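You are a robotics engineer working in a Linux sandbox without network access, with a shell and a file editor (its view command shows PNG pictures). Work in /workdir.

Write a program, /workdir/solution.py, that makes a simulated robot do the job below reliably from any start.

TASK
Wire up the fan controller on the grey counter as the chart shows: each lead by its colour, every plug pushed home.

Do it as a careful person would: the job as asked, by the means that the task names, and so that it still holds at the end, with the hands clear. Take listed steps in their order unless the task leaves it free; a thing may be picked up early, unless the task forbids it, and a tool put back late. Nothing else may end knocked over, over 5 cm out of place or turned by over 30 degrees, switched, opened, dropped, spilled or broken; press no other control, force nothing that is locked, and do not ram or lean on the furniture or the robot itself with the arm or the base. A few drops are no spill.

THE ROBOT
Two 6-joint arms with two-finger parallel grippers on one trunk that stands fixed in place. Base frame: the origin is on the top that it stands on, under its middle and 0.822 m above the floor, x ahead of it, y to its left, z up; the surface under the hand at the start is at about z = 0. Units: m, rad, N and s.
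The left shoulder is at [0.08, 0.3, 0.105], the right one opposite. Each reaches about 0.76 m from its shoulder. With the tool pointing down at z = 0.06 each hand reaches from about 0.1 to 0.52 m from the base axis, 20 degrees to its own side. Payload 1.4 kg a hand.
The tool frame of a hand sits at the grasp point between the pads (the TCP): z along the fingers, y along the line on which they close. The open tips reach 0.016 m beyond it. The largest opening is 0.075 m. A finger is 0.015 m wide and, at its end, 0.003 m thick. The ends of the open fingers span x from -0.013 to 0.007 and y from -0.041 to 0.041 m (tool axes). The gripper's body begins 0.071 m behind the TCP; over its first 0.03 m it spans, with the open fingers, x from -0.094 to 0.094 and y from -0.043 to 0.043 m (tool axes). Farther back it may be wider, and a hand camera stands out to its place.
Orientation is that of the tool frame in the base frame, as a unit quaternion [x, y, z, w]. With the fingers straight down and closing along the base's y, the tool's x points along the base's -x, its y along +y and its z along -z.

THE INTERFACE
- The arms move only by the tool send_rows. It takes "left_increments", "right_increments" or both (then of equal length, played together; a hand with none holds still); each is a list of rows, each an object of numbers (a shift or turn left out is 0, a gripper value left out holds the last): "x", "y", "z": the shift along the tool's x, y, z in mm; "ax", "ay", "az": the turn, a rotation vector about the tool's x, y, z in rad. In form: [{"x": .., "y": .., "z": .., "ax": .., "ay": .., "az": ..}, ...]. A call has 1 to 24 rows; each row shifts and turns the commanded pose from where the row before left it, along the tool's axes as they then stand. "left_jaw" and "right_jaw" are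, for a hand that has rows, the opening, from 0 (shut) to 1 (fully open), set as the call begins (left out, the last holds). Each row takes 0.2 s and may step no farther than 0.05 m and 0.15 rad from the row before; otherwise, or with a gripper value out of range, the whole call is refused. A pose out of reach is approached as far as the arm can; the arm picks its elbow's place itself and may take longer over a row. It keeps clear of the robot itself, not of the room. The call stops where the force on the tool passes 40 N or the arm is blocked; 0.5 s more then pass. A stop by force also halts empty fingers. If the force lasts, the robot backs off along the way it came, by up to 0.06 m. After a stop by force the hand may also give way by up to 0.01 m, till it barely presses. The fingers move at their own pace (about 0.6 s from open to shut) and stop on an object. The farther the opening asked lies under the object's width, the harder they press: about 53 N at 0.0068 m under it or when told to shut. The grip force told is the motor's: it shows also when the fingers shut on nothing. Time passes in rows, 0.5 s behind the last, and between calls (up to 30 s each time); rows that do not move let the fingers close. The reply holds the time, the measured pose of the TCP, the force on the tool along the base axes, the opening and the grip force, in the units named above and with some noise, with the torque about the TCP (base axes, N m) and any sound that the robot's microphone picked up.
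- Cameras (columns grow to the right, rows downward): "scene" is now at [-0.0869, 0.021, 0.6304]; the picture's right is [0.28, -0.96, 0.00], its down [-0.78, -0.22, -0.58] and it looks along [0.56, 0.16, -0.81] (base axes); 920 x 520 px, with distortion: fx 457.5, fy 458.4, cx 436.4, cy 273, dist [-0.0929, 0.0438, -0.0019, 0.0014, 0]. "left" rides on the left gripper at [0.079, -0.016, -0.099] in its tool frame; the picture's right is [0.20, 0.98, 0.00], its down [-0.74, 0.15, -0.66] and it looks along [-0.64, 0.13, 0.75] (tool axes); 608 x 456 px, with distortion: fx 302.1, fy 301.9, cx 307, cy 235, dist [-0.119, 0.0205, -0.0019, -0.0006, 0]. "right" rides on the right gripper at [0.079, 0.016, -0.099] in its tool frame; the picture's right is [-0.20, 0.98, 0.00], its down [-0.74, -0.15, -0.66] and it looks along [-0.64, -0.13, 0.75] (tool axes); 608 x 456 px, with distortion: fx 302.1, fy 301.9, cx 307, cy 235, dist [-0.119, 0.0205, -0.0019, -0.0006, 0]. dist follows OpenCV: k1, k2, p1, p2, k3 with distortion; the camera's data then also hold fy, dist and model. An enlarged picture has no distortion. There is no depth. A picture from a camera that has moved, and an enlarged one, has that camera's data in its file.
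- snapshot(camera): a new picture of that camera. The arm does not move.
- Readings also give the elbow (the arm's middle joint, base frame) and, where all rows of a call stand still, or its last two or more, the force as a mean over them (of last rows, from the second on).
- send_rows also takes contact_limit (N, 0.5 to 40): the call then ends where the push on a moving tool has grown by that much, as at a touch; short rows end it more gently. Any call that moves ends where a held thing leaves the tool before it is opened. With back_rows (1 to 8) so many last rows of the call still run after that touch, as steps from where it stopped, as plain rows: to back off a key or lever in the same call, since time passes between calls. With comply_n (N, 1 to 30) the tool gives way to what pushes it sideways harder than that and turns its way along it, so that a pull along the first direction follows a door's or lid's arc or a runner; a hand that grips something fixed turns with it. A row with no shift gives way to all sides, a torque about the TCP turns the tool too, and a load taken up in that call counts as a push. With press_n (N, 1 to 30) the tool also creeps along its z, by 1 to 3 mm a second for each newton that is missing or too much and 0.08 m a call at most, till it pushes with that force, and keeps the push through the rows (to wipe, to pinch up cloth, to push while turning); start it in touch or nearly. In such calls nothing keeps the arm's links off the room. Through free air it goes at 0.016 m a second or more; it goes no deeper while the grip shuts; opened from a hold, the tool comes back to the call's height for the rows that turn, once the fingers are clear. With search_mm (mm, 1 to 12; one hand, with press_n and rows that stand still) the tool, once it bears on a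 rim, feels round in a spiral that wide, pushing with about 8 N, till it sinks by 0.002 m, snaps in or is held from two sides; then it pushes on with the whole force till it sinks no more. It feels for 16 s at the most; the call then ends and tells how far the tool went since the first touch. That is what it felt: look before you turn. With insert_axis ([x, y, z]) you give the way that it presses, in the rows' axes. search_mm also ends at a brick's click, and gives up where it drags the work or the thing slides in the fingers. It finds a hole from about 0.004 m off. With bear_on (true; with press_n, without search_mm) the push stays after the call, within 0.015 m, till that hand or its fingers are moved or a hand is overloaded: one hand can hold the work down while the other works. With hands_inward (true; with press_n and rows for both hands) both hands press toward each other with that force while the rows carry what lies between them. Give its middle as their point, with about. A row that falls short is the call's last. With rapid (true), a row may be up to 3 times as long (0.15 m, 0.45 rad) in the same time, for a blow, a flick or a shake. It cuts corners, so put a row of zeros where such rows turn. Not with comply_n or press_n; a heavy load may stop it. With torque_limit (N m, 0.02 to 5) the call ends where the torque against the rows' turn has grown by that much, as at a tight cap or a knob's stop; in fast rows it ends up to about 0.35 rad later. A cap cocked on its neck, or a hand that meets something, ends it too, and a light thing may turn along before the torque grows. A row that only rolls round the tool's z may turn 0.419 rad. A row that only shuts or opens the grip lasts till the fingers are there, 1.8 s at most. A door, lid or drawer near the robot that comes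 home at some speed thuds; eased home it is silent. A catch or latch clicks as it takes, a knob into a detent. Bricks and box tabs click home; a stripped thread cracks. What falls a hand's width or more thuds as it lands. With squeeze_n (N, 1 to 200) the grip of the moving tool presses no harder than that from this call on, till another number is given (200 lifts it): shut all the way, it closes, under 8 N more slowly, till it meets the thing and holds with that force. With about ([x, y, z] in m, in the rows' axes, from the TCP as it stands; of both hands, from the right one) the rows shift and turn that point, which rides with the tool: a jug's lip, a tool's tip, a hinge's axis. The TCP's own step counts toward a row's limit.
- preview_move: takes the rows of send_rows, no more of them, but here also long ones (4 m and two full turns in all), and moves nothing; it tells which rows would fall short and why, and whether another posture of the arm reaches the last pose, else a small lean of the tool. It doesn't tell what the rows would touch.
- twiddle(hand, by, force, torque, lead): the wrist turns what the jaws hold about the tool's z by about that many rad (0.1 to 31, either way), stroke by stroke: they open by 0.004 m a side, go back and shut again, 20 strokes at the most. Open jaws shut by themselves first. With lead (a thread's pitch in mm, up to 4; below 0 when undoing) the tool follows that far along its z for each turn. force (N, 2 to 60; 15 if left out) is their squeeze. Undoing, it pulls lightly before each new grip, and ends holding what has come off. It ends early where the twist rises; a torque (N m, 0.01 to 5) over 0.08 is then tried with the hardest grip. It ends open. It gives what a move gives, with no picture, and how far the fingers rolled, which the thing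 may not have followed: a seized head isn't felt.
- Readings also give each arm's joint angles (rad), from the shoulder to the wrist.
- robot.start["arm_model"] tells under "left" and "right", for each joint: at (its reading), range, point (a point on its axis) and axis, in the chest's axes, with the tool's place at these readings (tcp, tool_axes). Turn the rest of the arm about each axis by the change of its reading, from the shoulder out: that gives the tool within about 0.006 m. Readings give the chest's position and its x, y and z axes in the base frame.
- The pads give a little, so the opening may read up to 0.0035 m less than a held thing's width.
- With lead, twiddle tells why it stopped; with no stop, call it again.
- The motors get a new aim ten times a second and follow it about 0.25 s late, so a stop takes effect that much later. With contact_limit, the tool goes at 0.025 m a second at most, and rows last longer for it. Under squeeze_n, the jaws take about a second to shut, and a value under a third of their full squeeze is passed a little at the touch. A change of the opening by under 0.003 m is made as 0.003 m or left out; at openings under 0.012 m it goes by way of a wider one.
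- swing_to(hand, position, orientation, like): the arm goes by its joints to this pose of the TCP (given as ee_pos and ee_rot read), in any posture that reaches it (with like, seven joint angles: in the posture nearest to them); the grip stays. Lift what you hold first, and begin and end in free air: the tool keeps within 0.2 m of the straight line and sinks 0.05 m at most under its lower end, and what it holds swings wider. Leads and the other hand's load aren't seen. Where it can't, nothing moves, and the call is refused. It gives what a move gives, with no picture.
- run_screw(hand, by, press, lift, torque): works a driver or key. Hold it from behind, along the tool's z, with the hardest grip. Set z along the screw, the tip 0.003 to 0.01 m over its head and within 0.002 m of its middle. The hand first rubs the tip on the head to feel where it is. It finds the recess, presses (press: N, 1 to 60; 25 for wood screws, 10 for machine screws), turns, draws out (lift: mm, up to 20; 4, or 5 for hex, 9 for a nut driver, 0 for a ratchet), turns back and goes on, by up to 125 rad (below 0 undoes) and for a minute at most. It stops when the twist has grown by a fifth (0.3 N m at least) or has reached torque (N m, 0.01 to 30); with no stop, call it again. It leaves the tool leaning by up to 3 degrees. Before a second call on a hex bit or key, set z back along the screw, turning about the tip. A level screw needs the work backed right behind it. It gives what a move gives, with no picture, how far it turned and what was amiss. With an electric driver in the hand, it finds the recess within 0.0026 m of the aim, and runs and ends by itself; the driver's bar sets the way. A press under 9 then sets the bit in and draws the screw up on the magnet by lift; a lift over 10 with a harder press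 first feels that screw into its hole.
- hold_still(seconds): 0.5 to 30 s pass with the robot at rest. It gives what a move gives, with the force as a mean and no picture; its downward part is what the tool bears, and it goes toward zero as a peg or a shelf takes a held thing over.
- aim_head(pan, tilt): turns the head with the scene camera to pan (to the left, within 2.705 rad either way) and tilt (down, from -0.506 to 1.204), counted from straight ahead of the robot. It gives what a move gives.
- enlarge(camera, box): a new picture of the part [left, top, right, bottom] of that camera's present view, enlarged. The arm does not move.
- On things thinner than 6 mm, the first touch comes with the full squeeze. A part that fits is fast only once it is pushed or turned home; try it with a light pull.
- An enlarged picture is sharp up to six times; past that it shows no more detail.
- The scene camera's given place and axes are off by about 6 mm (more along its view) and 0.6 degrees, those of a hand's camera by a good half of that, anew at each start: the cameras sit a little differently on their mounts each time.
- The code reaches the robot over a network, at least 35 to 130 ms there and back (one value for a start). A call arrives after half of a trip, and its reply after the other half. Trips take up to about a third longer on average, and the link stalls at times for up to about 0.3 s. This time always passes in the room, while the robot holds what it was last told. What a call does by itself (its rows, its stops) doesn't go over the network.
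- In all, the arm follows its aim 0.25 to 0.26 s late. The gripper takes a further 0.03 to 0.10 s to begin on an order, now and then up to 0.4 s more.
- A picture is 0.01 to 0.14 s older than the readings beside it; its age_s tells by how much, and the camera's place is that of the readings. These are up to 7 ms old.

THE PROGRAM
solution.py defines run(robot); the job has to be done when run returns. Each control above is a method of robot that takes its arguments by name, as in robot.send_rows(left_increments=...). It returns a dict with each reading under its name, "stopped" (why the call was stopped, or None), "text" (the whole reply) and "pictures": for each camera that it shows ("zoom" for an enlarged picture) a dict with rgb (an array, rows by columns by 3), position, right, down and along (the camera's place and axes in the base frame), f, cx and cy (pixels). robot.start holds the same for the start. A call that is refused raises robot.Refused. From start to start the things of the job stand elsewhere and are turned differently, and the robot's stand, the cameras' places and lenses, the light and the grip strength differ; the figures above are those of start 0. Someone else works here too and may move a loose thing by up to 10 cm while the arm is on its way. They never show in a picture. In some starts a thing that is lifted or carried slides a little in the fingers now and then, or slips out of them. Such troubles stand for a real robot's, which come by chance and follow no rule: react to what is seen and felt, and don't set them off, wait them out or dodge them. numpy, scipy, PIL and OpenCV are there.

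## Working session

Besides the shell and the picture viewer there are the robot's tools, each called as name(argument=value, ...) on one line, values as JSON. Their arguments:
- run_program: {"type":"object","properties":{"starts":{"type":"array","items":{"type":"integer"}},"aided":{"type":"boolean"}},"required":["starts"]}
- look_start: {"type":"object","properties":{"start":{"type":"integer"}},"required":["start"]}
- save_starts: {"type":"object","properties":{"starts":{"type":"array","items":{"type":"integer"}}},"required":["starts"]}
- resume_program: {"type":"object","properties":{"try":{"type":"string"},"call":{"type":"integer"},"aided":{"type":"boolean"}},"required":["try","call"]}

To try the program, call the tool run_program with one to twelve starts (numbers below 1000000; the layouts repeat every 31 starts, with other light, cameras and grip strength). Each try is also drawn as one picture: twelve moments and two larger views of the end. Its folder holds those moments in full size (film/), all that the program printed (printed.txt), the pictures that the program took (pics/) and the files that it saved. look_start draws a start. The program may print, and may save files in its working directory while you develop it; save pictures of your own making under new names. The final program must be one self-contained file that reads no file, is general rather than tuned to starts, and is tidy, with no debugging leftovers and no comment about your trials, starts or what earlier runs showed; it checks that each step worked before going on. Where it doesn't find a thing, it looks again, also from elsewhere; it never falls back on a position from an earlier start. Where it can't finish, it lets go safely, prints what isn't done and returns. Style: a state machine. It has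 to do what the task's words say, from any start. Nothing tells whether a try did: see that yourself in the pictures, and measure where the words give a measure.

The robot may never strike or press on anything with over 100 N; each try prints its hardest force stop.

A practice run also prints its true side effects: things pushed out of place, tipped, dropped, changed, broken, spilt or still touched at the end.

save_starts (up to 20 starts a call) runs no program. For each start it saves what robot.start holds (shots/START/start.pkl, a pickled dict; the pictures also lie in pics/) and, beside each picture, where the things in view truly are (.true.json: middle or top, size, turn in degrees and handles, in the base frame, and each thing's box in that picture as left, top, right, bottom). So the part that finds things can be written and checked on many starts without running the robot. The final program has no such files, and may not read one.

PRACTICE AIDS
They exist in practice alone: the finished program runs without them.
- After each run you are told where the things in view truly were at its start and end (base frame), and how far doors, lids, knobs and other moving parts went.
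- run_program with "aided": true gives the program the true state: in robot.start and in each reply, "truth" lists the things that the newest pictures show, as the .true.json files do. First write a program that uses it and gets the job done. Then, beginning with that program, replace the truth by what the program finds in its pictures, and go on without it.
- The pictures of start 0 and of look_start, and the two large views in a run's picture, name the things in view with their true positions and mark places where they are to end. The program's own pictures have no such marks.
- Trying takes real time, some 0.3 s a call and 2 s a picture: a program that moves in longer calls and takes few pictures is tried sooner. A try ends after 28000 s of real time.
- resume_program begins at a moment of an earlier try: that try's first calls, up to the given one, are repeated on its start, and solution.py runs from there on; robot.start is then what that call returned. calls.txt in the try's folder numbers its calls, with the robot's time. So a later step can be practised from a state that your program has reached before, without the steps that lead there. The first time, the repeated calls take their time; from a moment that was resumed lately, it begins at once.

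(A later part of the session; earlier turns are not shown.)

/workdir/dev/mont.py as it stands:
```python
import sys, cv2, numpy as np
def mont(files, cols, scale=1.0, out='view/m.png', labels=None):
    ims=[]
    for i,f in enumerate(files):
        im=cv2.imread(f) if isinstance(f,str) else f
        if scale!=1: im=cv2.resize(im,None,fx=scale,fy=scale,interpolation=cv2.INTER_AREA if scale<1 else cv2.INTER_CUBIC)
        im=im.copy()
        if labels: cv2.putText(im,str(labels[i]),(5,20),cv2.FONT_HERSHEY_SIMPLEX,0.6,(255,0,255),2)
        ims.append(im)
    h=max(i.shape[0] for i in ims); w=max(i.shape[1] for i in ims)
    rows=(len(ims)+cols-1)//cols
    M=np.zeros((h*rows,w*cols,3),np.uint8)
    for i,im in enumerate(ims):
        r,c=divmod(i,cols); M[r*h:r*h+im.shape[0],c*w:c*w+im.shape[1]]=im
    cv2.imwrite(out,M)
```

```bash
cd /workdir; cat dev/dbg.py; cat dev/s.sh dev/l.sh; cat solution.py; nproc; free -g
```

```text
"""dev-only tracing: wraps sol's functions, writes log.txt and overlay jpgs into the run folder."""
import time; T0=time.time()
import sys,os,pickle,functools,traceback; sys.path.insert(0,'/workdir/dev')
import numpy as np, cv2, sol
from sol import *
np.set_printoptions(precision=1,suppress=True,linewidth=200)
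class G: n=0; calls=0; t=0; job=None; log=None; truth=None; state=''; shots=True; stop=None
def L(*a): print('%4d %4.0f %4.0f'%(G.calls,G.t,time.time()-T0),*a,file=G.log,flush=True)
def mm(v): return np.round(np.asarray(v)*1000,1)
def bgr(V): return np.ascontiguousarray(np.clip(V.rgb,0,255)[:,:,::-1].astype(np.uint8))
def save(im,tag):
    G.n+=1; os.makedirs('dbg',exist_ok=True); cv2.imwrite('dbg/%04d_%s.jpg'%(G.calls,tag),im,[1,88])
def ln(im,a,b,c=(255,0,255)): cv2.line(im,tuple((a*16).astype(int)),tuple((b*16).astype(int)),c,1,cv2.LINE_AA,4)
class Proxy:
    def __init__(s,r): s._r=r; s.start=r.start; s.Refused=r.Refused
    def __getattr__(s,k):
        f=getattr(s._r,k)
        def g(**a):
            rep=f(**a); G.calls+=1; G.t=rep.get('time',G.t)
            if 'truth' in rep: G.truth=rep['truth']
            if k in('send_rows','swing_to'):
                h=a.get('hand') or ('left' if 'left_increments' in a else 'right')
                ex=[l[:150] for l in rep['text'].split('\n') if not l.startswith(('stops so far','left_','right_','chest','head pan','time','left joints','right joints'))]
                o={x:(round(v,3) if isinstance(v,float) else v) for x,v in a.items() if not x.endswith('ments') and x not in('hand','position','orientation','like')}
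                L('     .',k[:5],h[0],len(a.get(h+'_increments',[])),o or '','p',mm(rep[h+'_ee_pos']),'F',np.array(rep[h+'_wrist_force']),'w',mm(rep[h+'_gripper_width']),ex or '')
            return rep
        return g
def hook(obj,name,after):
    f=getattr(obj,name)
    @functools.wraps(f)
    def g(*a,**k):
        r=f(*a,**k); after(r,*a,**k); return r
    setattr(obj,name,g)
def desc(p): return (round(float(p.score),2),mm(p.centre).round().astype(int).tolist(),int(np.degrees(p.heading)),int(np.degrees(p.dip)))
def arrow(im,view,p):
    u=view.project([p.centre-p.axis*BODY/2,p.centre+p.axis*BODY/2]).astype(int); cv2.arrowedLine(im,tuple(u[0]),tuple(u[1]),(255,0,255),1,tipLength=0.2); cv2.putText(im,'%.2f'%p.score,tuple(u[1]+[15,0]),0,0.6,(255,0,255),2)
def a_loose(r,c,colour,view,*a,**k):
    im=bgr(view)
    for p in r[:4]: arrow(im,view,p)
    L('  plugs',colour,[desc(p) for p in r[:3]]); save(im,'scene')
def a_fit(r,view,mask,colour,*a,**k):
    if G.state in('survey','search'): return
    dump('loose',view,a,r); p=Plug(*r); im=bgr(view); arrow(im,view,p); L('  seen',desc(p),'rise %d'%np.degrees(np.arcsin(r[1][2])),'moved',mm(r[0]-a[0])); save(im,'find')
def dump(tag,view,*a):
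    os.makedirs('fits',exist_ok=True); pickle.dump((cv2.imencode('.jpg',bgr(view),[1,96])[1],view.origin,view.axes,view.focal,view.centre,G.job.arm.grey,G.job.colour,a),open('fits/%04d_%s.pkl'%(G.calls,tag),'wb'))
def a_held(r,view,mask,colour,*a,**k):
    dump('held',view,a,r); p,s=r[:2]; im=bgr(view); fr,ax=held_pose(p[None])
    A,B=[c[0] for c in ridge_points(view,*held_pose(p[None]),p[5:],(0,BODY))]
    for a,b in [*zip(A,B),*zip(A,A[1:]),*zip(B,B[1:])]: ln(im,a,b)
    cv2.circle(im,tuple(view.project(fr[0]+ax[0]*PIN_LENGTH[colour]).astype(int)),2,(0,255,0),-1)
    L('  held %.2f'%s,mm(p[:3]),np.degrees([*p[3:5],wrap(6*p[5])/6])); G.im=im; G.imcall=G.calls; save(im,'held')
def a_ring(r,view,guess,*a,**k):
    dump('ring',view,(guess,*a[:2]),r); c,n,s=r[:3]; im=G.im if G.imcall==G.calls else bgr(view); j=G.job
    for u in view.project(ring_points(c[None],n[None,:2]/n[2],a[0]))[0]: cv2.circle(im,tuple((u*16).astype(int)),14,(0,0,255),-1,cv2.LINE_AA,4)
    R=turn_between(n,UP); L('  ring %.2f'%s,'moved',mm(R@(c-j.arm.place)+j.arm.place-guess),'to_hole',mm(R@(c-j.arm.place-j.axes@j.held.tip)),'plug',np.degrees(-(R@j.axes@j.held.axis)[:2])); save(im,'held')
def a_sock(r,j,*a,**k):
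    if G.state in('enter','push'): L('  sunk',mm(j.sunk),'F %.1f'%j.stroke.force,'travel',mm(j.stroke.travel),'snap'*j.stroke.snapped)
hook(Job,'sight_socket',a_sock)
def a_cal(r,views): L('  camera',mm(r[0]),round(r[1],2))
def a_panel(r,view): L('  panel',mm(r[0]),np.degrees(r[1]).round(1),round(r[2],2))
hook(Counter,'loose_plugs',a_loose); hook(sol,'fit_loose_plug',a_fit); hook(sol,'fit_held_plug',a_held); hook(sol,'fit_ring',a_ring); hook(sol,'fit_hand_camera',a_cal); hook(sol,'fit_panel',a_panel)
class Stop(Exception): pass
def state(name):
    f=getattr(Job,name)
    @functools.wraps(f)
    def g(s):
        G.job=s; G.state=name
        if s.counter.origin is not None:
            snap(s,name)
            if G.stop and G.stop(s,name): raise Stop()
        L('==',name,s.colour,s.socket,s.arm.hand if s.arm else '',*(['at',mm(s.plan.plug.centre).round(),'cost %.2f tilt %d roll %d flip %d'%(s.plan.cost,np.degrees(s.plan.grip.tilt),np.degrees(s.plan.grip.roll),s.plan.grip.flipped),(mm(s.plan.rest.centre),int(np.degrees(s.plan.rest.heading))) if s.plan.rest else ''] if name=='pick' else []))
        try: r=f(s)
        except Exception as e:
            L('!!',type(e).__name__,e); raise
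        finally:
            if G.shots and name in G.shots: save(bgr(View.of(s.robot.snapshot(camera='scene')['pictures']['scene'])),'after_'+name)
        return r
    setattr(Job,name,g)
for n in 'prepare survey pick lay_down carry back_off stand aim enter withdraw push release recover finish inspect nudge reseat search'.split():
    if hasattr(Job,n): state(n)
def snap(s,name):
    os.makedirs('st',exist_ok=True); c=s.counter
    if getattr(G,'viewid',None)!=id(c.view) and c.view is not None:
        G.viewid=id(c.view); G.viewfile=os.path.abspath('st/view%d.pkl'%G.calls); v=c.view
        pickle.dump(((cv2.imencode('.jpg',bgr(v),[1,95])[1],v.origin,v.axes,v.focal,v.centre),{k:(np.packbits(v),v.shape) for k,v in c.fixed_colours.items()}),open(G.viewfile,'wb'))
    def lite(v): return View(np.zeros(v.rgb.shape[:2]+(0,),np.uint8),v.origin,v.axes,v.focal,v.centre) if isinstance(v,View) else v
    pickle.dump(dict(calls=G.calls,state=name,hand=s.arm.hand if s.arm else None,view=getattr(G,'viewfile',None),arms={h:{k:lite(v) for k,v in vars(a).items() if k!='robot'} for h,a in s.arms.items()},
        counter={k:lite(v) for k,v in vars(c).items() if k not in('robot','view','maps','fixed_colours')},
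        job={k:v for k,v in vars(s).items() if k not in('arms','robot','counter','arm','stroke') and not callable(v)},stroke=s.stroke and {k:v for k,v in vars(s.stroke).items() if k!='arm'}),open('st/%d.pkl'%G.calls,'wb'))
def load_job(robot,resume=None,shots=(),stop=None):
    G.log=open('log.txt','w'); G.shots=shots; G.stop=stop; job=Job.__new__(Job); robot=Proxy(robot)
    if resume:
        run,n=resume; import glob; d=pickle.load(open(glob.glob('/workdir/runs/%s*/st/%d.pkl'%(run,n))[0],'rb')); G.calls=d['calls']
        robot.start=dict(robot.start); robot.start['pictures']=pickle.load(open('/workdir/shots/0/start.pkl','rb'))['pictures']
    job.__init__(robot); G.job=job
    if resume:
        for h,a in job.arms.items(): vars(a).update(d['arms'][h])
        vars(job.counter).update(d['counter']); vars(job).update(d['job']); job.arm=job.arms.get(d.get('hand'))
        if d.get('stroke'): job.stroke=Stroke.__new__(Stroke); vars(job.stroke).update(d['stroke'],arm=job.arm)
        if d.get('view'):
            (j,*cam),fixed=pickle.load(open(d['view'],'rb')); job.counter.view=View(cv2.imdecode(j,1)[:,:,::-1].astype(np.float32),*cam)
        else: fixed=d.get('fixed',{})
        job.counter.fixed_colours={k:np.unpackbits(v)[:s[0]*s[1]].reshape(s)>0 for k,(v,s) in fixed.items()}
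        job.prepare=getattr(job,d.get('state','survey'))
    return job
def main(robot,shots=(),stop=None,resume=None):
    job=load_job(robot,resume,shots,stop)
    try: job.run()
    except Stop: print('dev stop')
    except Exception: print(traceback.format_exc()[-1200:])
    print('calls',G.calls,'time',G.t)
def shot(job,tag,point=None,width=200):
    if point is None: V=View.of(job.robot.snapshot(camera='scene')['pictures']['scene'])
    else:
        u=job.counter.lens.project(point); V=enlarge(job.robot,'scene',[u[0]-width/2,u[1]-width*.375,u[0]+width/2,u[1]+width*.375])
    save(bgr(V),tag)
#!/bin/sh
# short story: s.sh RUN from to
R=$(ls -d /workdir/runs/$1* | tail -1)
awk -v a=$2 -v b=$3 '$1>=a && $1<=b' $R/log.txt | grep -E "== (pick|release|search|withdraw)|!!|stopped|out of reach" | sed -E 's/^ *([0-9]+) +[0-9]+ +[0-9]+ +/\1 /; s/controller/con/; s/array//; s/\{.*\}//; s/ +/ /g; s/stopped in row//' | cut -c1-${W:-135}
#!/bin/sh
# usage: l.sh RUN from to [m]   (m: with move lines)
R=$(ls -d /workdir/runs/$1* | tail -1)
if [ "$4" = m ]; then awk -v a=$2 -v b=$3 '$1>=a && $1<=b' $R/log.txt | cut -c1-${W:-170}
elif [ "$4" = s ]; then awk -v a=$2 -v b=$3 '$1>=a && $1<=b' $R/log.txt | grep -E "==|!!|stopped" | cut -c1-${W:-150}
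else awk -v a=$2 -v b=$3 '$1>=a && $1<=b' $R/log.txt | grep -v "^.\{15\}     \." | cut -c1-${W:-170}; fi
import sys; sys.path.insert(0,'/workdir/dev')
import dbg
def run(robot): dbg.main(robot,shots=('release',),stop=lambda j,n:sum(j.attempts.values())>=40 and n=='survey')
2
               total        used        free      shared  buff/cache   available
Mem:               3           0           3           0           0           3
Swap:              0           0           0
```

```bash
cd /workdir; sh dev/s.sh 043_start4 0 2000 | head -170
```

```text
20 == pick red con POWER left at [225. 110. 6.] cost 0.36 tilt 23 roll 0 flip 0 
40 . send_ l 8 p [322.7 115.5 70.3] F [ 1.9 -0.3 0.4] w 0.0 [' 8 (left hand): the held thing left the tool; the commanded pose is now t
42 !! Setback the plug has left the fingers
50 == pick red con POWER left at [258. 78. 6.] cost 0.86 tilt 0 roll 0 flip 0 (([225., 50., 6.]), -120)
70 == pick red con POWER left at [232. 54. 7.] cost 0.41 tilt 13 roll 0 flip 0 
126 == release red con POWER left
135 == pick red battery POWER right at [310. 59. 6.] cost 0.32 tilt 32 roll 0 flip 0 
175 !! Setback the socket is not seen under the plug
186 == pick red battery POWER right at [285. 60. 8.] cost 0.32 tilt 32 roll 0 flip 0 
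221 . send_ r 4 p [ 504.7 -114.3 68.3] F [-1.7 -0.2 -1. ] w 0.0 [' 4 (right hand): the held thing left the tool; the commanded pose is 
222 !! Setback the plug has left the fingers
229 == pick red battery POWER left at [483. 95. 3.] cost 0.80 tilt 18 roll -14 flip 0 
232 !! Setback the plug is not where it was
240 == pick red battery POWER left at [482. 95. 4.] cost 0.72 tilt -4 roll 0 flip 0 
243 !! Setback the plug is not where it was
245 . send_ l 5 p [477.8 88.3 96.3] F [-1.6 1.4 -1.5] w 19.9 ['left hand out of reach, approached as far as the arm can: row 3 (row 3: 
251 == pick red battery POWER right at [510. -75. 10.] cost 1.32 tilt -29 roll 0 flip 0 (([ 250., -100., 6.]), -165)
254 == pick red battery POWER right at [510. -74. 12.] cost 0.65 tilt -31 roll 0 flip 0 
314 == release red battery POWER right
323 == pick blue con FAN left at [206. 376. 6.] cost 0.32 tilt 32 roll 0 flip 0 
372 == release blue con FAN left
381 == pick blue blower FAN left at [245. 361. 6.] cost 0.70 tilt 23 roll 0 flip 0 
387 . send_ l 7 p [246.6 363.1 31. ] F [ 2.9 3. 15.9] w 19.8 ['stops so far: 1, the hardest at 48 N', ' 7 (left hand): the force on the
392 . send_ l 9 p [246.8 363.3 33. ] F [1. 1.3 4.8] w 19.6 ['stops so far: 2, the hardest at 48 N', ' 9 (left hand): the force on the t
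397 . send_ l 11 p [244.4 362.3 34.2] F [-0.1 0.3 4.7] w 19.6 ['stops so far: 3, the hardest at 48 N', ' 11 (left hand): the force on t
402 !! Setback the fingers missed the plug
405 . send_ l 17 p [253.1 367.2 85.6] F [-0.6 -0.2 0.6] w 19.9 ['left hand out of reach, approached as far as the arm can: row 1 (row 1
409 == pick blue blower FAN left at [245. 361. 6.] cost 1.10 tilt 13 roll 0 flip 0 
430 !! Setback the fingers missed the plug
437 == pick blue blower FAN left at [245. 361. 6.] cost 1.66 tilt 0 roll 0 flip 0 (([225., 400., 6.]), 165)
455 == pick blue blower FAN left at [231. 404. 6.] cost 0.41 tilt 13 roll 0 flip 0 
498 == release blue blower FAN left
507 == pick white con ALARM right at [404. -25. 8.] cost 1.01 tilt -29 roll 0 flip 1 (([250., 75., 6.]), 135)
527 == pick white con ALARM left at [250. 78. 6.] cost 0.81 tilt 13 roll 0 flip 0 
560 !! Setback the plug is not properly in the fingers
571 == pick white con ALARM left at [266. 404. -0.] cost 0.83 tilt 0 roll 0 flip 0 (([250., 425., 6.]), 135)
589 == pick white con ALARM left at [257. 409. 6.] cost 0.97 tilt 0 roll 0 flip 1 (([250., 425., 6.]), 135)
607 == pick white con ALARM left at [252. 407. 5.] cost 1.12 tilt 13 roll 0 flip 0 
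661 == release white con ALARM left
670 == pick white con ALARM left at [423. 33. -1.] cost 1.42 tilt -14 roll 0 flip 1 (([250., -25., 6.]), -135)
695 == pick white con ALARM left at [258. -45. 6.] cost 0.89 tilt 0 roll 0 flip 1 (([200., -25., 6.]), -135)
715 == pick white con ALARM left at [203. -43. 10.] cost 0.91 tilt 0 roll 0 flip 1 (([200., -50., 6.]), -165)
735 == pick white con ALARM left at [206. -59. -0.] cost 0.32 tilt 32 roll 0 flip 0 
764 . send_ l 7 p [327.9 227.8 99.1] F [-6.2 1.3 17.2] w 10.0 ['stops so far: 4, the hardest at 48 N', ' 7 (left hand): the force on th
768 . send_ l 6 p [327.8 229. 99.4] F [-5.5 1.4 16.7] w 10.0 ['stops so far: 5, the hardest at 48 N', ' 5 (left hand): the force on the
772 . send_ l 6 p [327.9 228.7 98.7] F [-5.2 1.9 16.3] w 10.0 ['stops so far: 6, the hardest at 48 N', ' 5 (left hand): the force on th
776 . send_ l 6 p [328.2 229.5 99. ] F [-5.9 3.2 15.4] w 10.0 ['stops so far: 7, the hardest at 48 N', ' 6 (left hand): the force on th
778 . send_ l 6 p [328.5 229.7 98.9] F [-6.2 3.8 15.8] w 10.0 ['stops so far: 8, the hardest at 48 N', ' 6 (left hand): the force on th
779 == withdraw white con ALARM left
810 == withdraw white con ALARM left
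815 !! Setback the socket is not seen under the plug
818 . send_ l 20 p [204. 268.2 194.3] F [-1.4 -0.5 -1.9] w 10.0 ['left hand out of reach, approached as far as the arm can: row 11 (row
818 !! Setback the arm was stopped on its way
820 . send_ l 5 p [202.3 267.1 194.2] F [-1. -0.2 -1. ] w 19.9 ['left hand out of reach, approached as far as the arm can: row 1 (row 1
825 == pick white con ALARM left at [173. 254. 1.] cost 1.25 tilt 29 roll 0 flip 1 (([225., 250., 6.]), 75)
843 == pick white con ALARM left at [214. 242. 10.] cost 0.72 tilt 32 roll 0 flip 0 
846 == pick white con ALARM left at [199. 251. 8.] cost 0.69 tilt 27 roll 0 flip 0 
886 !! Setback the socket is not seen under the plug
898 == pick white con ALARM left at [163. 205. 10.] cost 0.32 tilt 32 roll 0 flip 0 
929 . send_ l 4 p [398.9 263.3 66.9] F [ 1.9 1.3 -0.1] w 0.0 ['stops so far: 8, the hardest at 48 N', ' 4 (left hand): the held thing l
931 !! Setback the plug has left the fingers
938 == pick white con ALARM left at [357. 233. 38.] cost 1.76 tilt 0 roll 0 flip 1 (([275., 450., 6.]), 119)
941 !! Setback the plug is not where it was
948 == pick white con ALARM left at [357. 233. 39.] cost 2.15 tilt -14 roll 0 flip 1 (([225., 400., 6.]), 135)
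952 . send_ l 6 p [337.4 233.4 96.9] F [-1.6 -0.7 6.9] w 19.9 ['stops so far: 9, the hardest at 51 N', ' 6 (left hand): the force on th
952 !! Setback the hand cannot get to the plug
959 == pick green con MEAT left at [144. 118. 6.] cost 0.36 tilt 23 roll 0 flip 0 
961 . send_ l 18 p [201.1 283.8 148.3] F [-0.3 0.9 -0.2] w 19.9 ['left hand out of reach, approached as far as the arm can: row 2 (row 
961 !! Setback the arm was stopped on its way
963 . send_ l 5 p [201.2 283.6 148.1] F [-0.2 0.1 -0.2] w 19.9 ['left hand out of reach, approached as far as the arm can: row 1 (row 1
968 == pick green con MEAT left at [144. 118. 6.] cost 0.36 tilt 23 roll 0 flip 0 
1009 == withdraw green con MEAT left
1026 == withdraw green con MEAT left
1050 == withdraw green con MEAT left
1067 == withdraw green con MEAT left
1084 == withdraw green con MEAT left
1095 == withdraw green con MEAT left
1118 == withdraw green con MEAT left
1120 !! Setback the socket is not seen under the plug
1132 == pick green con MEAT left at [150. 144. 11.] cost 0.36 tilt 32 roll 0 flip 0 
1172 == withdraw green con MEAT left
1193 !! Setback the plug is not properly in the fingers
1204 == pick green con MEAT left at [191. 351. 6.] cost 0.32 tilt 32 roll 0 flip 0 
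1250 == withdraw green con MEAT left
1252 !! Setback the plug is not properly in the fingers
1264 == pick green con MEAT left at [191. 211. 6.] cost 0.36 tilt 23 roll 0 flip 0 
1296 . send_ l 4 p [397.7 283. 64.9] F [0.6 0.4 0.6] w 0.0 ['stops so far: 9, the hardest at 51 N', ' 1 (left hand): the held thing lef
1297 !! Setback the plug has left the fingers
1304 == pick green con MEAT left at [245. 189. 6.] cost 0.42 tilt 13 roll 0 flip 0 
1350 !! Setback the plug is not properly in the fingers
1352 . send_ l 9 p [329.2 279.4 123.5] F [-0.9 1. -0.4] w 10.0 ['left hand out of reach, approached as far as the arm can: row 9 (row 9
1362 == pick green con MEAT right at [200. 200. 6.] cost 1.28 tilt -29 roll 0 flip 0 (([175., 75., 6.]), 165)
1382 == pick green con MEAT left at [175. 84. 4.] cost 0.42 tilt 23 roll 0 flip 0 
1410 !! Setback the plug cannot be stood up in the fingers
1421 == pick green con MEAT left at [284. 411. 6.] cost 0.41 tilt 13 roll 0 flip 0 
1451 . send_ l 6 p [318.3 343.5 66.6] F [0.4 0.1 0.3] w 0.0 ['stops so far: 9, the hardest at 51 N', ' 6 (left hand): the held thing le
1453 !! Setback the plug has left the fingers
1460 == pick green con MEAT left at [343. 448. 6.] cost 0.36 tilt 23 roll 0 flip 0 
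1466 . send_ l 7 p [343.2 447.8 24.9] F [ 2.5 2.5 15.3] w 19.6 ['stops so far: 10, the hardest at 51 N', ' 7 (left hand): the force on 
1476 . send_ l 7 p [334.4 455. 16.7] F [1. 1.9 5.3] w 19.1 ['stops so far: 11, the hardest at 51 N', ' 7 (left hand): the force on the 
1481 !! Setback the fingers missed the plug
1484 . send_ l 21 p [361.2 430.3 189. ] F [-1. -0.4 -1.8] w 19.9 ['left hand out of reach, approached as far as the arm can: row 4 (row
1488 == pick green con MEAT left at [343. 448. 6.] cost 0.81 tilt 13 roll 0 flip 0 
1533 == release green con MEAT left
1536 . send_ l 8 p [279.3 289.4 118.1] F [ 0.2 -1. -0.2] w 19.8 ["left hand out of reach, approached as far as the arm can: row 7 (row 
1542 == pick green hub MEAT left at [459. 265. 6.] cost 1.15 tilt -14 roll 0 flip 0 (([325., 425., 6.]), 150)
1545 !! Setback the plug is not where it was
1552 == pick green hub MEAT left at [459. 265. 6.] cost 1.32 tilt -14 roll 0 flip 1 (([325., 450., 6.]), 135)
1555 == pick green hub MEAT left at [478. 256. 6.] cost 1.81 tilt -14 roll 0 flip 1 (([350., 450., 6.]), 105)
```

```bash
cd /workdir; W=130 sh dev/l.sh 043_start4 28 42 m;  W=130 sh dev/l.sh 043_start4 195 222 m
```

```text
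  28   30   18   seen (1.01, [221, 108, 13], -106, 0) rise 4 moved [ 0.5  1.  -0.6]
  29   31   19      . send_ l 4 {'squeeze_n': 200, 'left_jaw': 0.0} p [221.6 114.9  25. ] F [ 0.6  4.  10.2] w 10.6 
  30   33   20      . send_ l 5  p [226.2 116.7  59.7] F [ 1.  -0.1 -1.2] w 10.6 
  31   33   21   held 1.04 [19.4 -3.6  0.2] [ 68.3   0.4 -11.8]
  31   33   21 == stand red controller POWER left
  32   39   25      . send_ l 24  p [311.8  78.7  79.1] F [-0.5  0.7 -0.5] w 10.6 
  33   40   26      . send_ l 2  p [326.   69.9 100.2] F [ 0.6  1.4 -0.1] w 10.6 
  34   41   27      . send_ l 3  p [320.8  72.9  66.8] F [-0.2 -0.4  1.5] w 10.6 
  35   42   28      . send_ l 3  p [323.   78.8  66.1] F [ 2.  -0.2 -0.5] w 10.6 
  36   43   29      . send_ l 3  p [324.3  86.5  65.9] F [ 1.8 -1.1 -0.2] w 10.6 
  37   44   30      . send_ l 3  p [324.6  91.   66.7] F [ 2.2 -1.7 -0.8] w 10.6 
  38   46   31      . send_ l 3  p [324.9  93.7  69.4] F [ 0.2 -3.3 -0.9] w 10.6 
  39   47   32      . send_ l 4 {'squeeze_n': 1.5, 'left_jaw': 0.0} p [324.7  94.7  69.6] F [ 0.  -1.9 -0.5] w 11.5 
  40   49   33      . send_ l 8  p [322.7 115.5  70.3] F [ 1.9 -0.3  0.4] w 0.0 ['stopped in row 8 (left hand): the held thing lef
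  41   50   33      . send_ l 4 {'squeeze_n': 200, 'left_jaw': 0.0} p [322.3 115.8  70.4] F [-1.2 -0.8 -0.6] w 0.0 
  42   52   34      . send_ l 5  p [324.7 104.3 104.8] F [ 0.7 -0.5 -0.9] w 0.0 
  42   52   34 !! Setback the plug has left the fingers
  42   52   34 == recover red controller POWER left
 195  275  203      . send_ r 4 {'right_jaw': 0.533} p [284.7  55.4  21.2] F [ 0.4 -6.9 10. ] w 39.4 
 196  276  204      . send_ r 1  p [286.4  57.5  23.9] F [ 0.6 -0.3 -0.3] w 39.9 
 197  277  205      . send_ r 2 {'right_jaw': 0.267} p [290.7  60.8  24.4] F [1.3 1.3 0. ] w 19.9 
 198  278  206      . send_ r 4  p [289.7  60.6  20.9] F [ 2.5 -1.9  9. ] w 19.8 
 199  278  206   seen (1.11, [281, 71, 8], 134, 0) rise 0 moved [1.2 1.3 0.4]
 200  280  208      . send_ r 4 {'right_jaw': 0.533} p [284.7  56.9  21.5] F [-0.9 -4.1  7.6] w 39.4 
 201  281  209      . send_ r 1  p [288.6  59.3  26.7] F [ 0.5  0.  -0.1] w 39.8 
 202  282  209      . send_ r 2 {'right_jaw': 0.267} p [292.8  62.4  29.9] F [-2.3 -1.5 -0.2] w 19.8 
 203  284  210      . send_ r 6  p [290.   61.4  20.3] F [ 4.1 -4.8 12.1] w 19.6 
 204  284  211   seen (1.07, [283, 73, 7], 135, 0) rise 0 moved [ 2.7  2.4 -0.6]
 205  285  212      . send_ r 4 {'right_jaw': 0.533} p [285.2  58.1  21.1] F [ 2.2 -6.5 12.5] w 39.3 
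 206  286  213      . send_ r 1  p [288.   59.8  24.2] F [ 0.8  0.6 -0.2] w 39.6 
 207  287  214      . send_ r 2 {'right_jaw': 0.267} p [296.4  65.9  27.8] F [-2.3 -1.9  0.3] w 19.6 
 208  289  214      . send_ r 4 {'squeeze_n': 200, 'right_jaw': 0.0} p [295.5  65.6  27.9] F [1.4 0.8 1.8] w 9.0 
 209  290  215      . send_ r 4  p [296.1  64.9  62.8] F [ 0.   0.4 -1.5] w 9.0 
 210  290  216   held 1.09 [18.7 -8.7  0.2] [55.8  2.8 13.9]
 210  290  216 == stand red battery POWER right
 211  296  222      . send_ r 24  p [489.3 -67.3  83.9] F [0.3 0.2 0.7] w 9.0 
 212  297  223      . send_ r 2  p [508.2 -71.4 103.7] F [-2.7  0.5  0.5] w 9.0 
 213  298  224      . send_ r 3  p [501.7 -73.8  63.9] F [3. 1. 0.] w 9.0 
 214  299  225      . send_ r 3  p [503.7 -80.8  63.5] F [2.5 0.5 0.8] w 9.0 
 215  300  226      . send_ r 3  p [503.9 -89.   63.7] F [ 1.9 -0.2  0.1] w 9.0 
 216  301  227      . send_ r 3  p [504.6 -97.   63.1] F [2.7 0.3 0.3] w 9.0 
 217  302  228      . send_ r 3  p [ 505.1 -102.5   64.1] F [3.5 1.7 0.3] w 9.0 
 218  304  229      . send_ r 3  p [ 504.3 -106.1   65.3] F [2.2 3.3 0.1] w 8.7 
 219  305  230      . send_ r 4 {'squeeze_n': 1.5, 'right_jaw': 0.0} p [ 504.6 -108.7   65.5] F [-0.4  0.5 -0.3] w 10.3 
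 220  307  232      . send_ r 4  p [ 503.7 -111.8   67.5] F [1.9 1.3 0.9] w 10.5 
 221  308  233      . send_ r 4 {'squeeze_n': 200, 'right_jaw': 0.0} p [ 504.7 -114.3   68.3] F [-1.7 -0.2 -1. ] w 0.0 ['stopped i
 222  310  234      . send_ r 6  p [ 504.9 -101.8  108.4] F [-2.2 -0.5 -1.8] w 0.0 
 222  310  234 !! Setback the plug has left the fingers
 222  310  234 == recover red battery POWER right
```

```bash
cd /workdir; cat dev/w.py; for r in 043_start0 043_start4; do echo $r; grep -E "== (stand|carry)|  held|left the tool|!!" runs/$r/log.txt | awk '/== stand/{print prev; } /== carry|!!|left the tool/{print substr($0,1,70)} {prev=$0}' | sed -E 's/^ *([0-9]+) +[0-9]+ +[0-9]+ +/\1 /' | grep -E "held|left the" | cut -c1-70 | tr -s ' ' | paste - - | head -60; done
```

```text
import sys,glob,os; sys.path.insert(0,'/workdir/dev')
from mont import *
# usage: w.py run cols width [pattern|a-b ...]   (dbg pictures)
run=sys.argv[1]; run=sorted(glob.glob('/workdir/runs/*' if run=='-' else '/workdir/runs/'+run+'*'))[-1]
fs=sorted(glob.glob(run+'/dbg/*.jpg')); pats=[s for s in sys.argv[4:] if not s[0].isdigit()]; rng=[[int(x) for x in (s+'-'+s).split('-')[:2]] for s in sys.argv[4:] if s[0].isdigit()]
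fs=[f for f in fs if (not pats or any(p in os.path.basename(f) for p in pats)) and (not rng or any(a<=int(os.path.basename(f)[:4])<=b for a,b in rng))]
W=int(sys.argv[3]); ims=[cv2.imread(f) for f in fs]; ims=[cv2.resize(i,(W,int(W*i.shape[0]/i.shape[1])),interpolation=cv2.INTER_AREA) for i in ims]
mont(ims,int(sys.argv[2]),1,os.environ.get('O','/workdir/view/m0.png'),[os.path.basename(f)[:-4] for f in fs]); print(run,len(fs))
043_start0
111 held 1.03 [18.1 -2.8 0.3] [78.1 -0.1 -6. ]	124 held 1.14 [22. -6.7 0.2] [33.5 -0.1 -8.1]
134 !! Setback the plug has left the fingers	153 held 1.05 [19.2 -5.2 0.3] [58.3 -0. 15.2]
165 held 0.84 [22. -7.9 0.2] [30.5 -0.4 15. ]	203 held 1.12 [19. -3.1 -0.2] [51.2 -0.5 7.1]
216 held 1.07 [19.7 -3.9 -0. ] [33.2 -0. 5.2]	261 held 1.06 [20.1 -4.9 0.5] [ 57.4 -0.3 -13.7]
272 held 0.94 [22.2 -6. 0.2] [ 24.9 0.1 -28.3]	338 held 0.98 [19.2 -4.6 0.4] [77.7 -0.3 27.6]
349 held 0.82 [22.5 -5.8 0.4] [ 37. 0.2 -27.9]	396 held 1.05 [23.5 -4.6 0.4] [55.1 0.4 0.2]
406 held 1.14 [23.8 -2.8 0. ] [32.3 0. 0.7]	577 held 0.73 [19.2 -5. 0.6] [64.4 1. 2.1]
588 held 0.97 [22.7 -6.4 0.2] [36.2 0.4 19. ]	599 held 1.05 [23.3 -6.1 -0.2] [18.6 -0.4 15.6]
726 held 0.85 [19.3 -1.4 0.4] [68.2 1.1 22.3]	734 held 0.79 [20. -8.4 -1.8] [ 56.3 -1.8 -19.1]
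762 held 0.89 [20.4 -1. 0.3] [54. 1. -4.7]	771 held 0.77 [19. -2.7 0.4] [77.9 0.1 13.8]
784 held 0.68 [18.8 -2.8 1.4] [37.4 3.8 22.6]	797 held 0.69 [19.4 -4.4 1.3] [40.1 5. 20.4]
809 held 0.65 [19.6 -2.8 1.1] [31.1 5.5 21.1]	841 held 1.04 [19.5 1.8 -0.2] [75.4 0.5 14.3]
881 held 0.79 [19.1 -2.9 0.2] [82.8 -2. 0.8]	892 held 0.86 [21.8 -5.1 0. ] [30.9 0.6 -0.4]
986 held 0.97 [20.1 -4.4 0.6] [ 73.5 -0.3 -18.6]	997 held 1.06 [23.3 -7.6 0.3] [ 39.3 0.1 -28.1]
1009 held 0.98 [25.3 -7.5 0.1] [ 19.2 0.1 -28. ]	1071 held 0.99 [20. 0.1 0.5] [63. -0.9 0.3]
1084 held 1.15 [19.2 -0.8 0.1] [36.2 -0. 0.2]	1096 held 1.08 [21.4 -5.1 0.2] [25.9 -0.1 0.2]
1293 held 1.09 [19.7 -4.4 0.4] [ 58.3 -0.3 -12.9]	1304 held 1.05 [22.4 -6. 0.2] [ 26.6 -0.3 -28.9]
043_start4
31 held 1.04 [19.4 -3.6 0.2] [ 68.3 0.4 -11.8]	42 !! Setback the plug has left the fingers
81 held 0.96 [17. 0.7 0.4] [ 68.2 0.5 -13.9]	93 held 0.84 [18.4 -5.5 0.1] [31.4 0.3 28.2]
105 held 0.95 [20.5 -7.8 0.5] [ 20.2 -0. -29.3]	146 held 1.12 [21.8 -6. -0.3] [ 55.9 0.4 -15.5]
158 held 1.02 [23.5 -6.9 -0.2] [ 38.6 0.1 -17.3]	210 held 1.09 [18.7 -8.7 0.2] [55.8 2.8 13.9]
222 !! Setback the plug has left the fingers	264 held 0.97 [19.7 0.2 -0.2] [ 73.6 -0.4 -10.9]
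275 held 1.03 [20.2 -3.2 -0.2] [ 49.4 -0.1 -15.9]	286 held 1.00 [20.7 -3.7 -0.2] [ 40.5 -0.1 -16.5]
333 held 1.08 [19.9 -6.2 0.6] [ 56.1 -0.1 -10.4]	341 held 1.00 [20.9 -6.9 0.2] [ 38. 0.3 -28.7]
352 held 0.88 [22.1 -7.4 0.1] [ 22.6 0.7 -28.9]	465 held 0.99 [19.5 -5. 0.7] [ 74.6 -0.4 -25.8]
477 held 0.75 [22.2 -4.1 0.4] [ 29.3 -0.4 -27.8]	538 held 0.78 [18.8 -5.3 1.1] [ 74.2 -0.6 -10.2]
547 held 0.67 [17.6 -3.1 2.8] [45. 3.1 -7.3]	617 held 0.80 [19. -6.7 1.2] [ 72.7 -0.5 -23.1]
627 held 0.93 [23.1 -8.1 0.7] [ 37.7 0.4 -27.6]	639 held 1.02 [22.8 -6.2 0.1] [ 23.5 0.9 -27.6]
746 held 0.98 [19.9 -6.2 1.1] [ 58.3 -0.4 -25.2]	757 held 1.01 [22. -5.5 -0.1] [23.7 0.5 27.8]
856 held 0.89 [18.9 -6.3 0.6] [57.5 1.3 -1.2]	868 held 1.06 [20.7 -6.4 0.2] [32.2 0.2 -1. ]
880 held 0.97 [21.7 -6.9 0. ] [21.9 0.6 -1.3]	921 held 0.81 [ 12.4 -10.1 0.2] [ 54.7 -3.9 -14.9]
931 !! Setback the plug has left the fingers	979 held 1.00 [20.6 -4.8 0.7] [ 65.2 -0.5 -20.5]
991 held 1.06 [23.4 -7.3 0.5] [ 30.2 0.3 -28.7]	1143 held 0.97 [18.1 -6.5 0.5] [57.9 -0.1 27.8]
1153 held 0.98 [21. -7.1 0.7] [ 24.8 -0.7 -28.7]	1215 held 1.07 [21.9 -5.7 0.6] [59. 0.5 -2.8]
1226 held 1.05 [24.9 -8.7 0.2] [27.8 0.4 -0.3]	1275 held 0.93 [20.9 -2.6 0.3] [ 64.5 0.7 -13.8]
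1286 held 1.06 [23.4 -6.2 0.2] [ 31.1 0.2 -14.6]	1297 !! Setback the plug has left the fingers
1319 held 0.97 [18.9 -1.4 0.4] [67.9 0.2 7.9]	1330 held 1.04 [21.4 -7.4 0.4] [38.1 0.3 15.1]
1342 held 0.88 [23. -6.7 -0. ] [15.5 0.6 13.4]	1393 held 1.06 [18.9 -1.4 0.6] [54.7 -0.6 13.4]
1402 held 0.92 [17.5 0.7 0.4] [73.8 0.6 11.3]	1410 held 0.98 [18.8 4.2 0.4] [93.4 0.2 9.9]
1431 held 1.04 [19.5 -5.1 0.7] [71. -0.4 26.4]	1443 held 1.06 [22.2 -6.1 0.4] [ 38.5 0.4 -28.8]
1453 !! Setback the plug has left the fingers	1498 held 1.00 [22. -4.3 0.7] [69.3 0.4 24.1]
1510 held 1.07 [25.7 -7.2 0.2] [ 30.2 0.6 -28.8]	
```

```bash
cd /workdir; W=150 sh dev/l.sh 043_start4 381 392 m | sed -E 's/^ *([0-9]+) +[0-9]+ +[0-9]+ +/\1 /';  W=130 sh dev/l.sh 043_start4 409 420 m| sed -E 's/^ *([0-9]+) +[0-9]+ +[0-9]+ +/\1 /'; W=130 sh dev/l.sh 043_start4 1460 1470 m| sed -E 's/^ *([0-9]+) +[0-9]+ +[0-9]+ +/\1 /'; python dev/w.py 043_start4 3 520 find 384-388 415-416 1463-1467
```

```text
381 plugs blue [(0.86, [245, 361, 6], -174, 0)]
381 == pick blue blower FAN left at [245. 361.   6.] cost 0.70 tilt 23 roll 0 flip 0 
382 . send_ l 23 {'left_jaw': 0.267} p [269.7 374.4  73.4] F [ 0.2  0.1 -0.4] w 19.9 
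383 seen (0.95, [239, 362, 4], -169, 0) rise 0 moved [-5.5 -8.1 -3.8]
384 . send_ l 6  p [249.1 367.3  35.8] F [-0.3  0.3  0.1] w 19.9 
385 seen (0.98, [239, 363, 2], -168, 0) rise 0 moved [-0.4  1.9 -1.6]
386 . send_ l 2  p [246.7 364.8  31. ] F [ 2.4  2.1 16.6] w 19.8 
387 . send_ l 7  p [246.6 363.1  31. ] F [ 2.9  3.  15.9] w 19.8 ['stops so far: 1, the hardest at 48 N', 'stopped in row 7 (left hand
388 seen (1.01, [238, 363, 2], -169, 0) rise 0 moved [-0.3 -0.5 -0.4]
389 . send_ l 4 {'left_jaw': 0.533} p [244.1 367.1  31.8] F [ 0.5 10.4 19.3] w 39.0 ['stops so far: 1, the hardest at 48 N']
390 . send_ l 1  p [247.5 364.7  36.9] F [ 0.1  0.1 -0.2] w 39.8 ['stops so far: 1, the hardest at 48 N']
391 . send_ l 2 {'left_jaw': 0.267} p [250.2 364.2  38.6] F [-2.5 -0.3  0.3] w 19.8 ['stops so far: 1, the hardest at 48 N']
392 . send_ l 9  p [246.8 363.3  33. ] F [1.  1.3 4.8] w 19.6 ['stops so far: 2, the hardest at 48 N', 'stopped in row 9 (left hand): 
409 plugs blue [(0.86, [245, 361, 6], -173, 0)]
409 == pick blue blower FAN left at [245. 361.   6.] cost 1.10 tilt 13 roll 0 flip 0 
410 . send_ l 8 {'left_jaw': 0.267} p [263.5 370.9  71.5] F [ 0.6 -0.7  0.8] w 19.9 ['stops so far: 3, the hardest
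411 seen (0.95, [240, 361, 6], -169, 0) rise 0 moved [-3.6 -8.6 -2.9]
412 . send_ l 5  p [249.5 365.5  38.3] F [-0.3 -0.5  0.6] w 19.9 ['stops so far: 3, the hardest at 48 N']
413 seen (1.02, [239, 362, 4], -169, 0) rise 2 moved [-1.5  1.6 -1.1]
414 . send_ l 2  p [249.4 364.6  26.1] F [-0.5  0.5  0.7] w 19.9 ['stops so far: 3, the hardest at 48 N']
415 . send_ l 5  p [246.8 362.9  19.1] F [ 2.7  1.4 26.6] w 19.8 ['stops so far: 3, the hardest at 48 N']
416 seen (1.0, [237, 362, 3], -169, 0) rise 4 moved [-2.   0.1 -1.7]
417 . send_ l 4 {'left_jaw': 0.533} p [244.5 365.7  20. ] F [ 2.7  5.7 23.9] w 39.1 ['stops so far: 3, the hardest
418 . send_ l 1  p [248.9 365.5  23.8] F [ 0.7 -0.7 -0.4] w 39.8 ['stops so far: 3, the hardest at 48 N']
419 . send_ l 2 {'left_jaw': 0.267} p [248.6 363.8  23.9] F [-0.1  0.7  0.5] w 19.8 ['stops so far: 3, the hardest
420 . send_ l 5  p [245.9 363.1  19. ] F [ 1.6  1.4 24.8] w 19.5 ['stops so far: 3, the hardest at 48 N']
1460 plugs green [(0.83, [343, 448, 6], 140, 0), (0.79, [464, 245, 11], -38, 0)]
1460 == pick green controller MEAT left at [343. 448.   6.] cost 0.36 tilt 23 roll 0 flip 0 
1461 . send_ l 24 {'left_jaw': 0.267} p [357.6 431.6  65.7] F [-0.5 -1.   1.5] w 19.9 ['stops so far: 9, the hardes
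1462 seen (0.96, [331, 454, 0], 146, 0) rise 0 moved [-4.6  1.5 -4.9]
1463 . send_ l 5  p [341.6 449.9  32.6] F [-0.3 -0.3 -0.2] w 19.9 ['stops so far: 9, the hardest at 51 N']
1464 seen (1.04, [332, 456, 0], 145, 0) rise -2 moved [ 0.7  2.2 -0.7]
1465 . send_ l 2  p [343.3 448.9  26.8] F [ 3.6  1.9 17.7] w 19.6 ['stops so far: 9, the hardest at 51 N']
1466 . send_ l 7  p [343.2 447.8  24.9] F [ 2.5  2.5 15.3] w 19.6 ['stops so far: 10, the hardest at 51 N', 'stoppe
1467 seen (1.04, [332, 454, -1], 145, 0) rise 0 moved [-0.2 -1.2 -0.5]
1468 . send_ l 4 {'left_jaw': 0.533} p [346.9 453.9  25.7] F [ 4.3  7.3 18.4] w 39.0 ['stops so far: 10, the hardes
1469 . send_ l 1  p [343.2 449.5  30.9] F [-1.3 -0.6 -0.7] w 39.8 ['stops so far: 10, the hardest at 51 N']
1470 . send_ l 2 {'left_jaw': 0.267} p [340.8 447.   31.5] F [ 0.9 -0.2  0. ] w 19.6 ['stops so far: 10, the hardes
/workdir/runs/043_start4 5
```

View /workdir/view/m0.png

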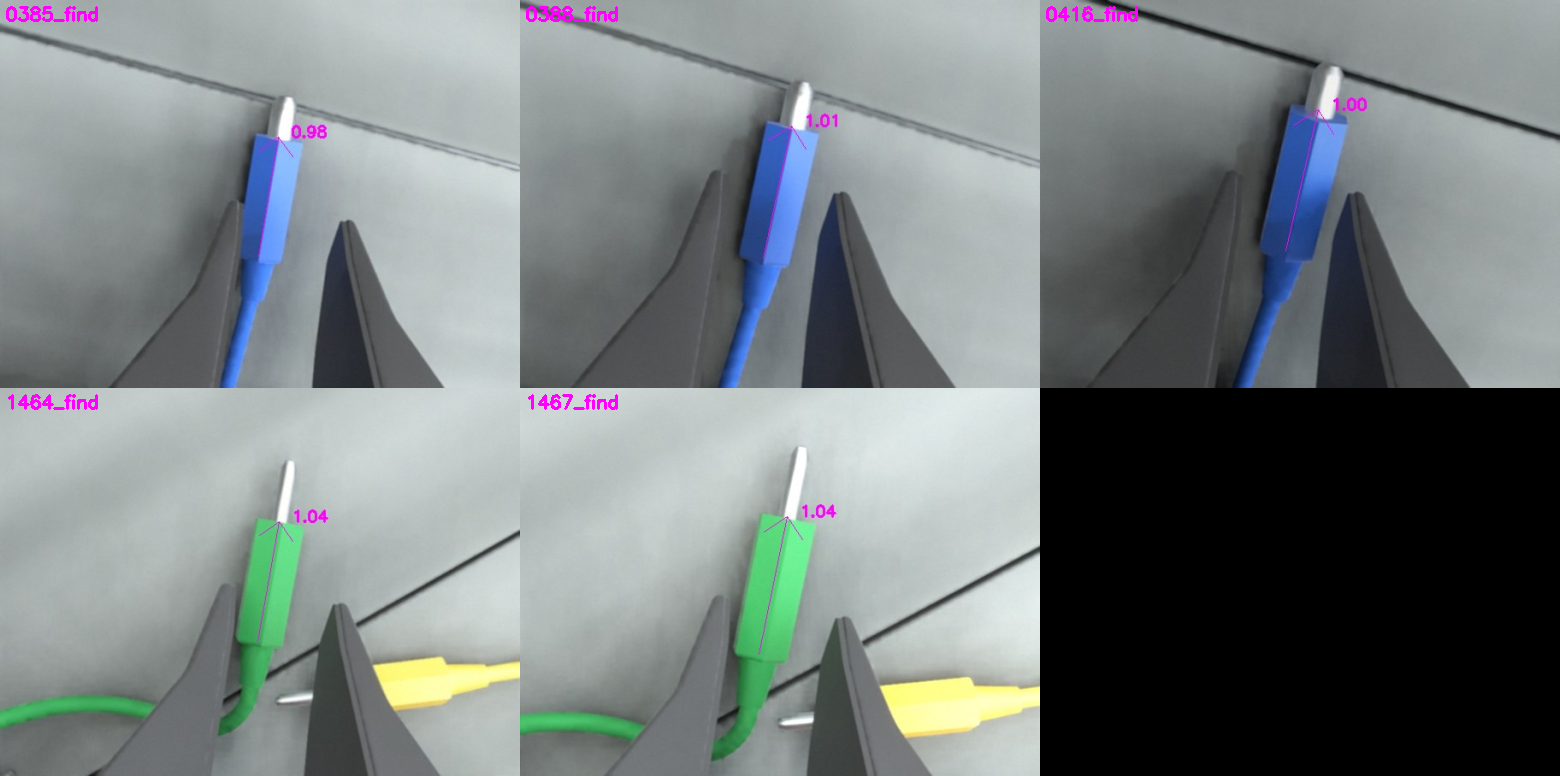

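```bash
cd /workdir; cat runs/043_start4/printed.txt | sort | uniq -c | sort -rn | head -20; python dev/w.py 043_start4 2 780 after 660-668 1533-1540
```

```text
      3 green lead, controller MEAT: the plug is not properly in the fingers
      2 white lead, controller ALARM: the socket is not seen under the plug
      2 red lead, battery POWER: the plug is not where it was
      2 green lead, controller MEAT: the plug has left the fingers
      2 blue lead, blower FAN: the fingers missed the plug
      1 white lead, controller ALARM: the plug is not where it was
      1 white lead, controller ALARM: the plug is not properly in the fingers
      1 white lead, controller ALARM: the plug has left the fingers
      1 white lead, controller ALARM: the hand cannot get to the plug
      1 white lead, controller ALARM: the arm was stopped on its way
      1 red lead, controller POWER: the plug has left the fingers
      1 red lead, battery POWER: the socket is not seen under the plug
      1 red lead, battery POWER: the plug has left the fingers
      1 green lead, hub MEAT: the plug is not where it was
      1 green lead, controller MEAT: the socket is not seen under the plug
      1 green lead, controller MEAT: the plug cannot be stood up in the fingers
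      1 green lead, controller MEAT: the fingers missed the plug
      1 green lead, controller MEAT: the arm was stopped on its way
      1 dev stop
      1 calls 1569 time 2299.5
/workdir/runs/043_start4 2
```

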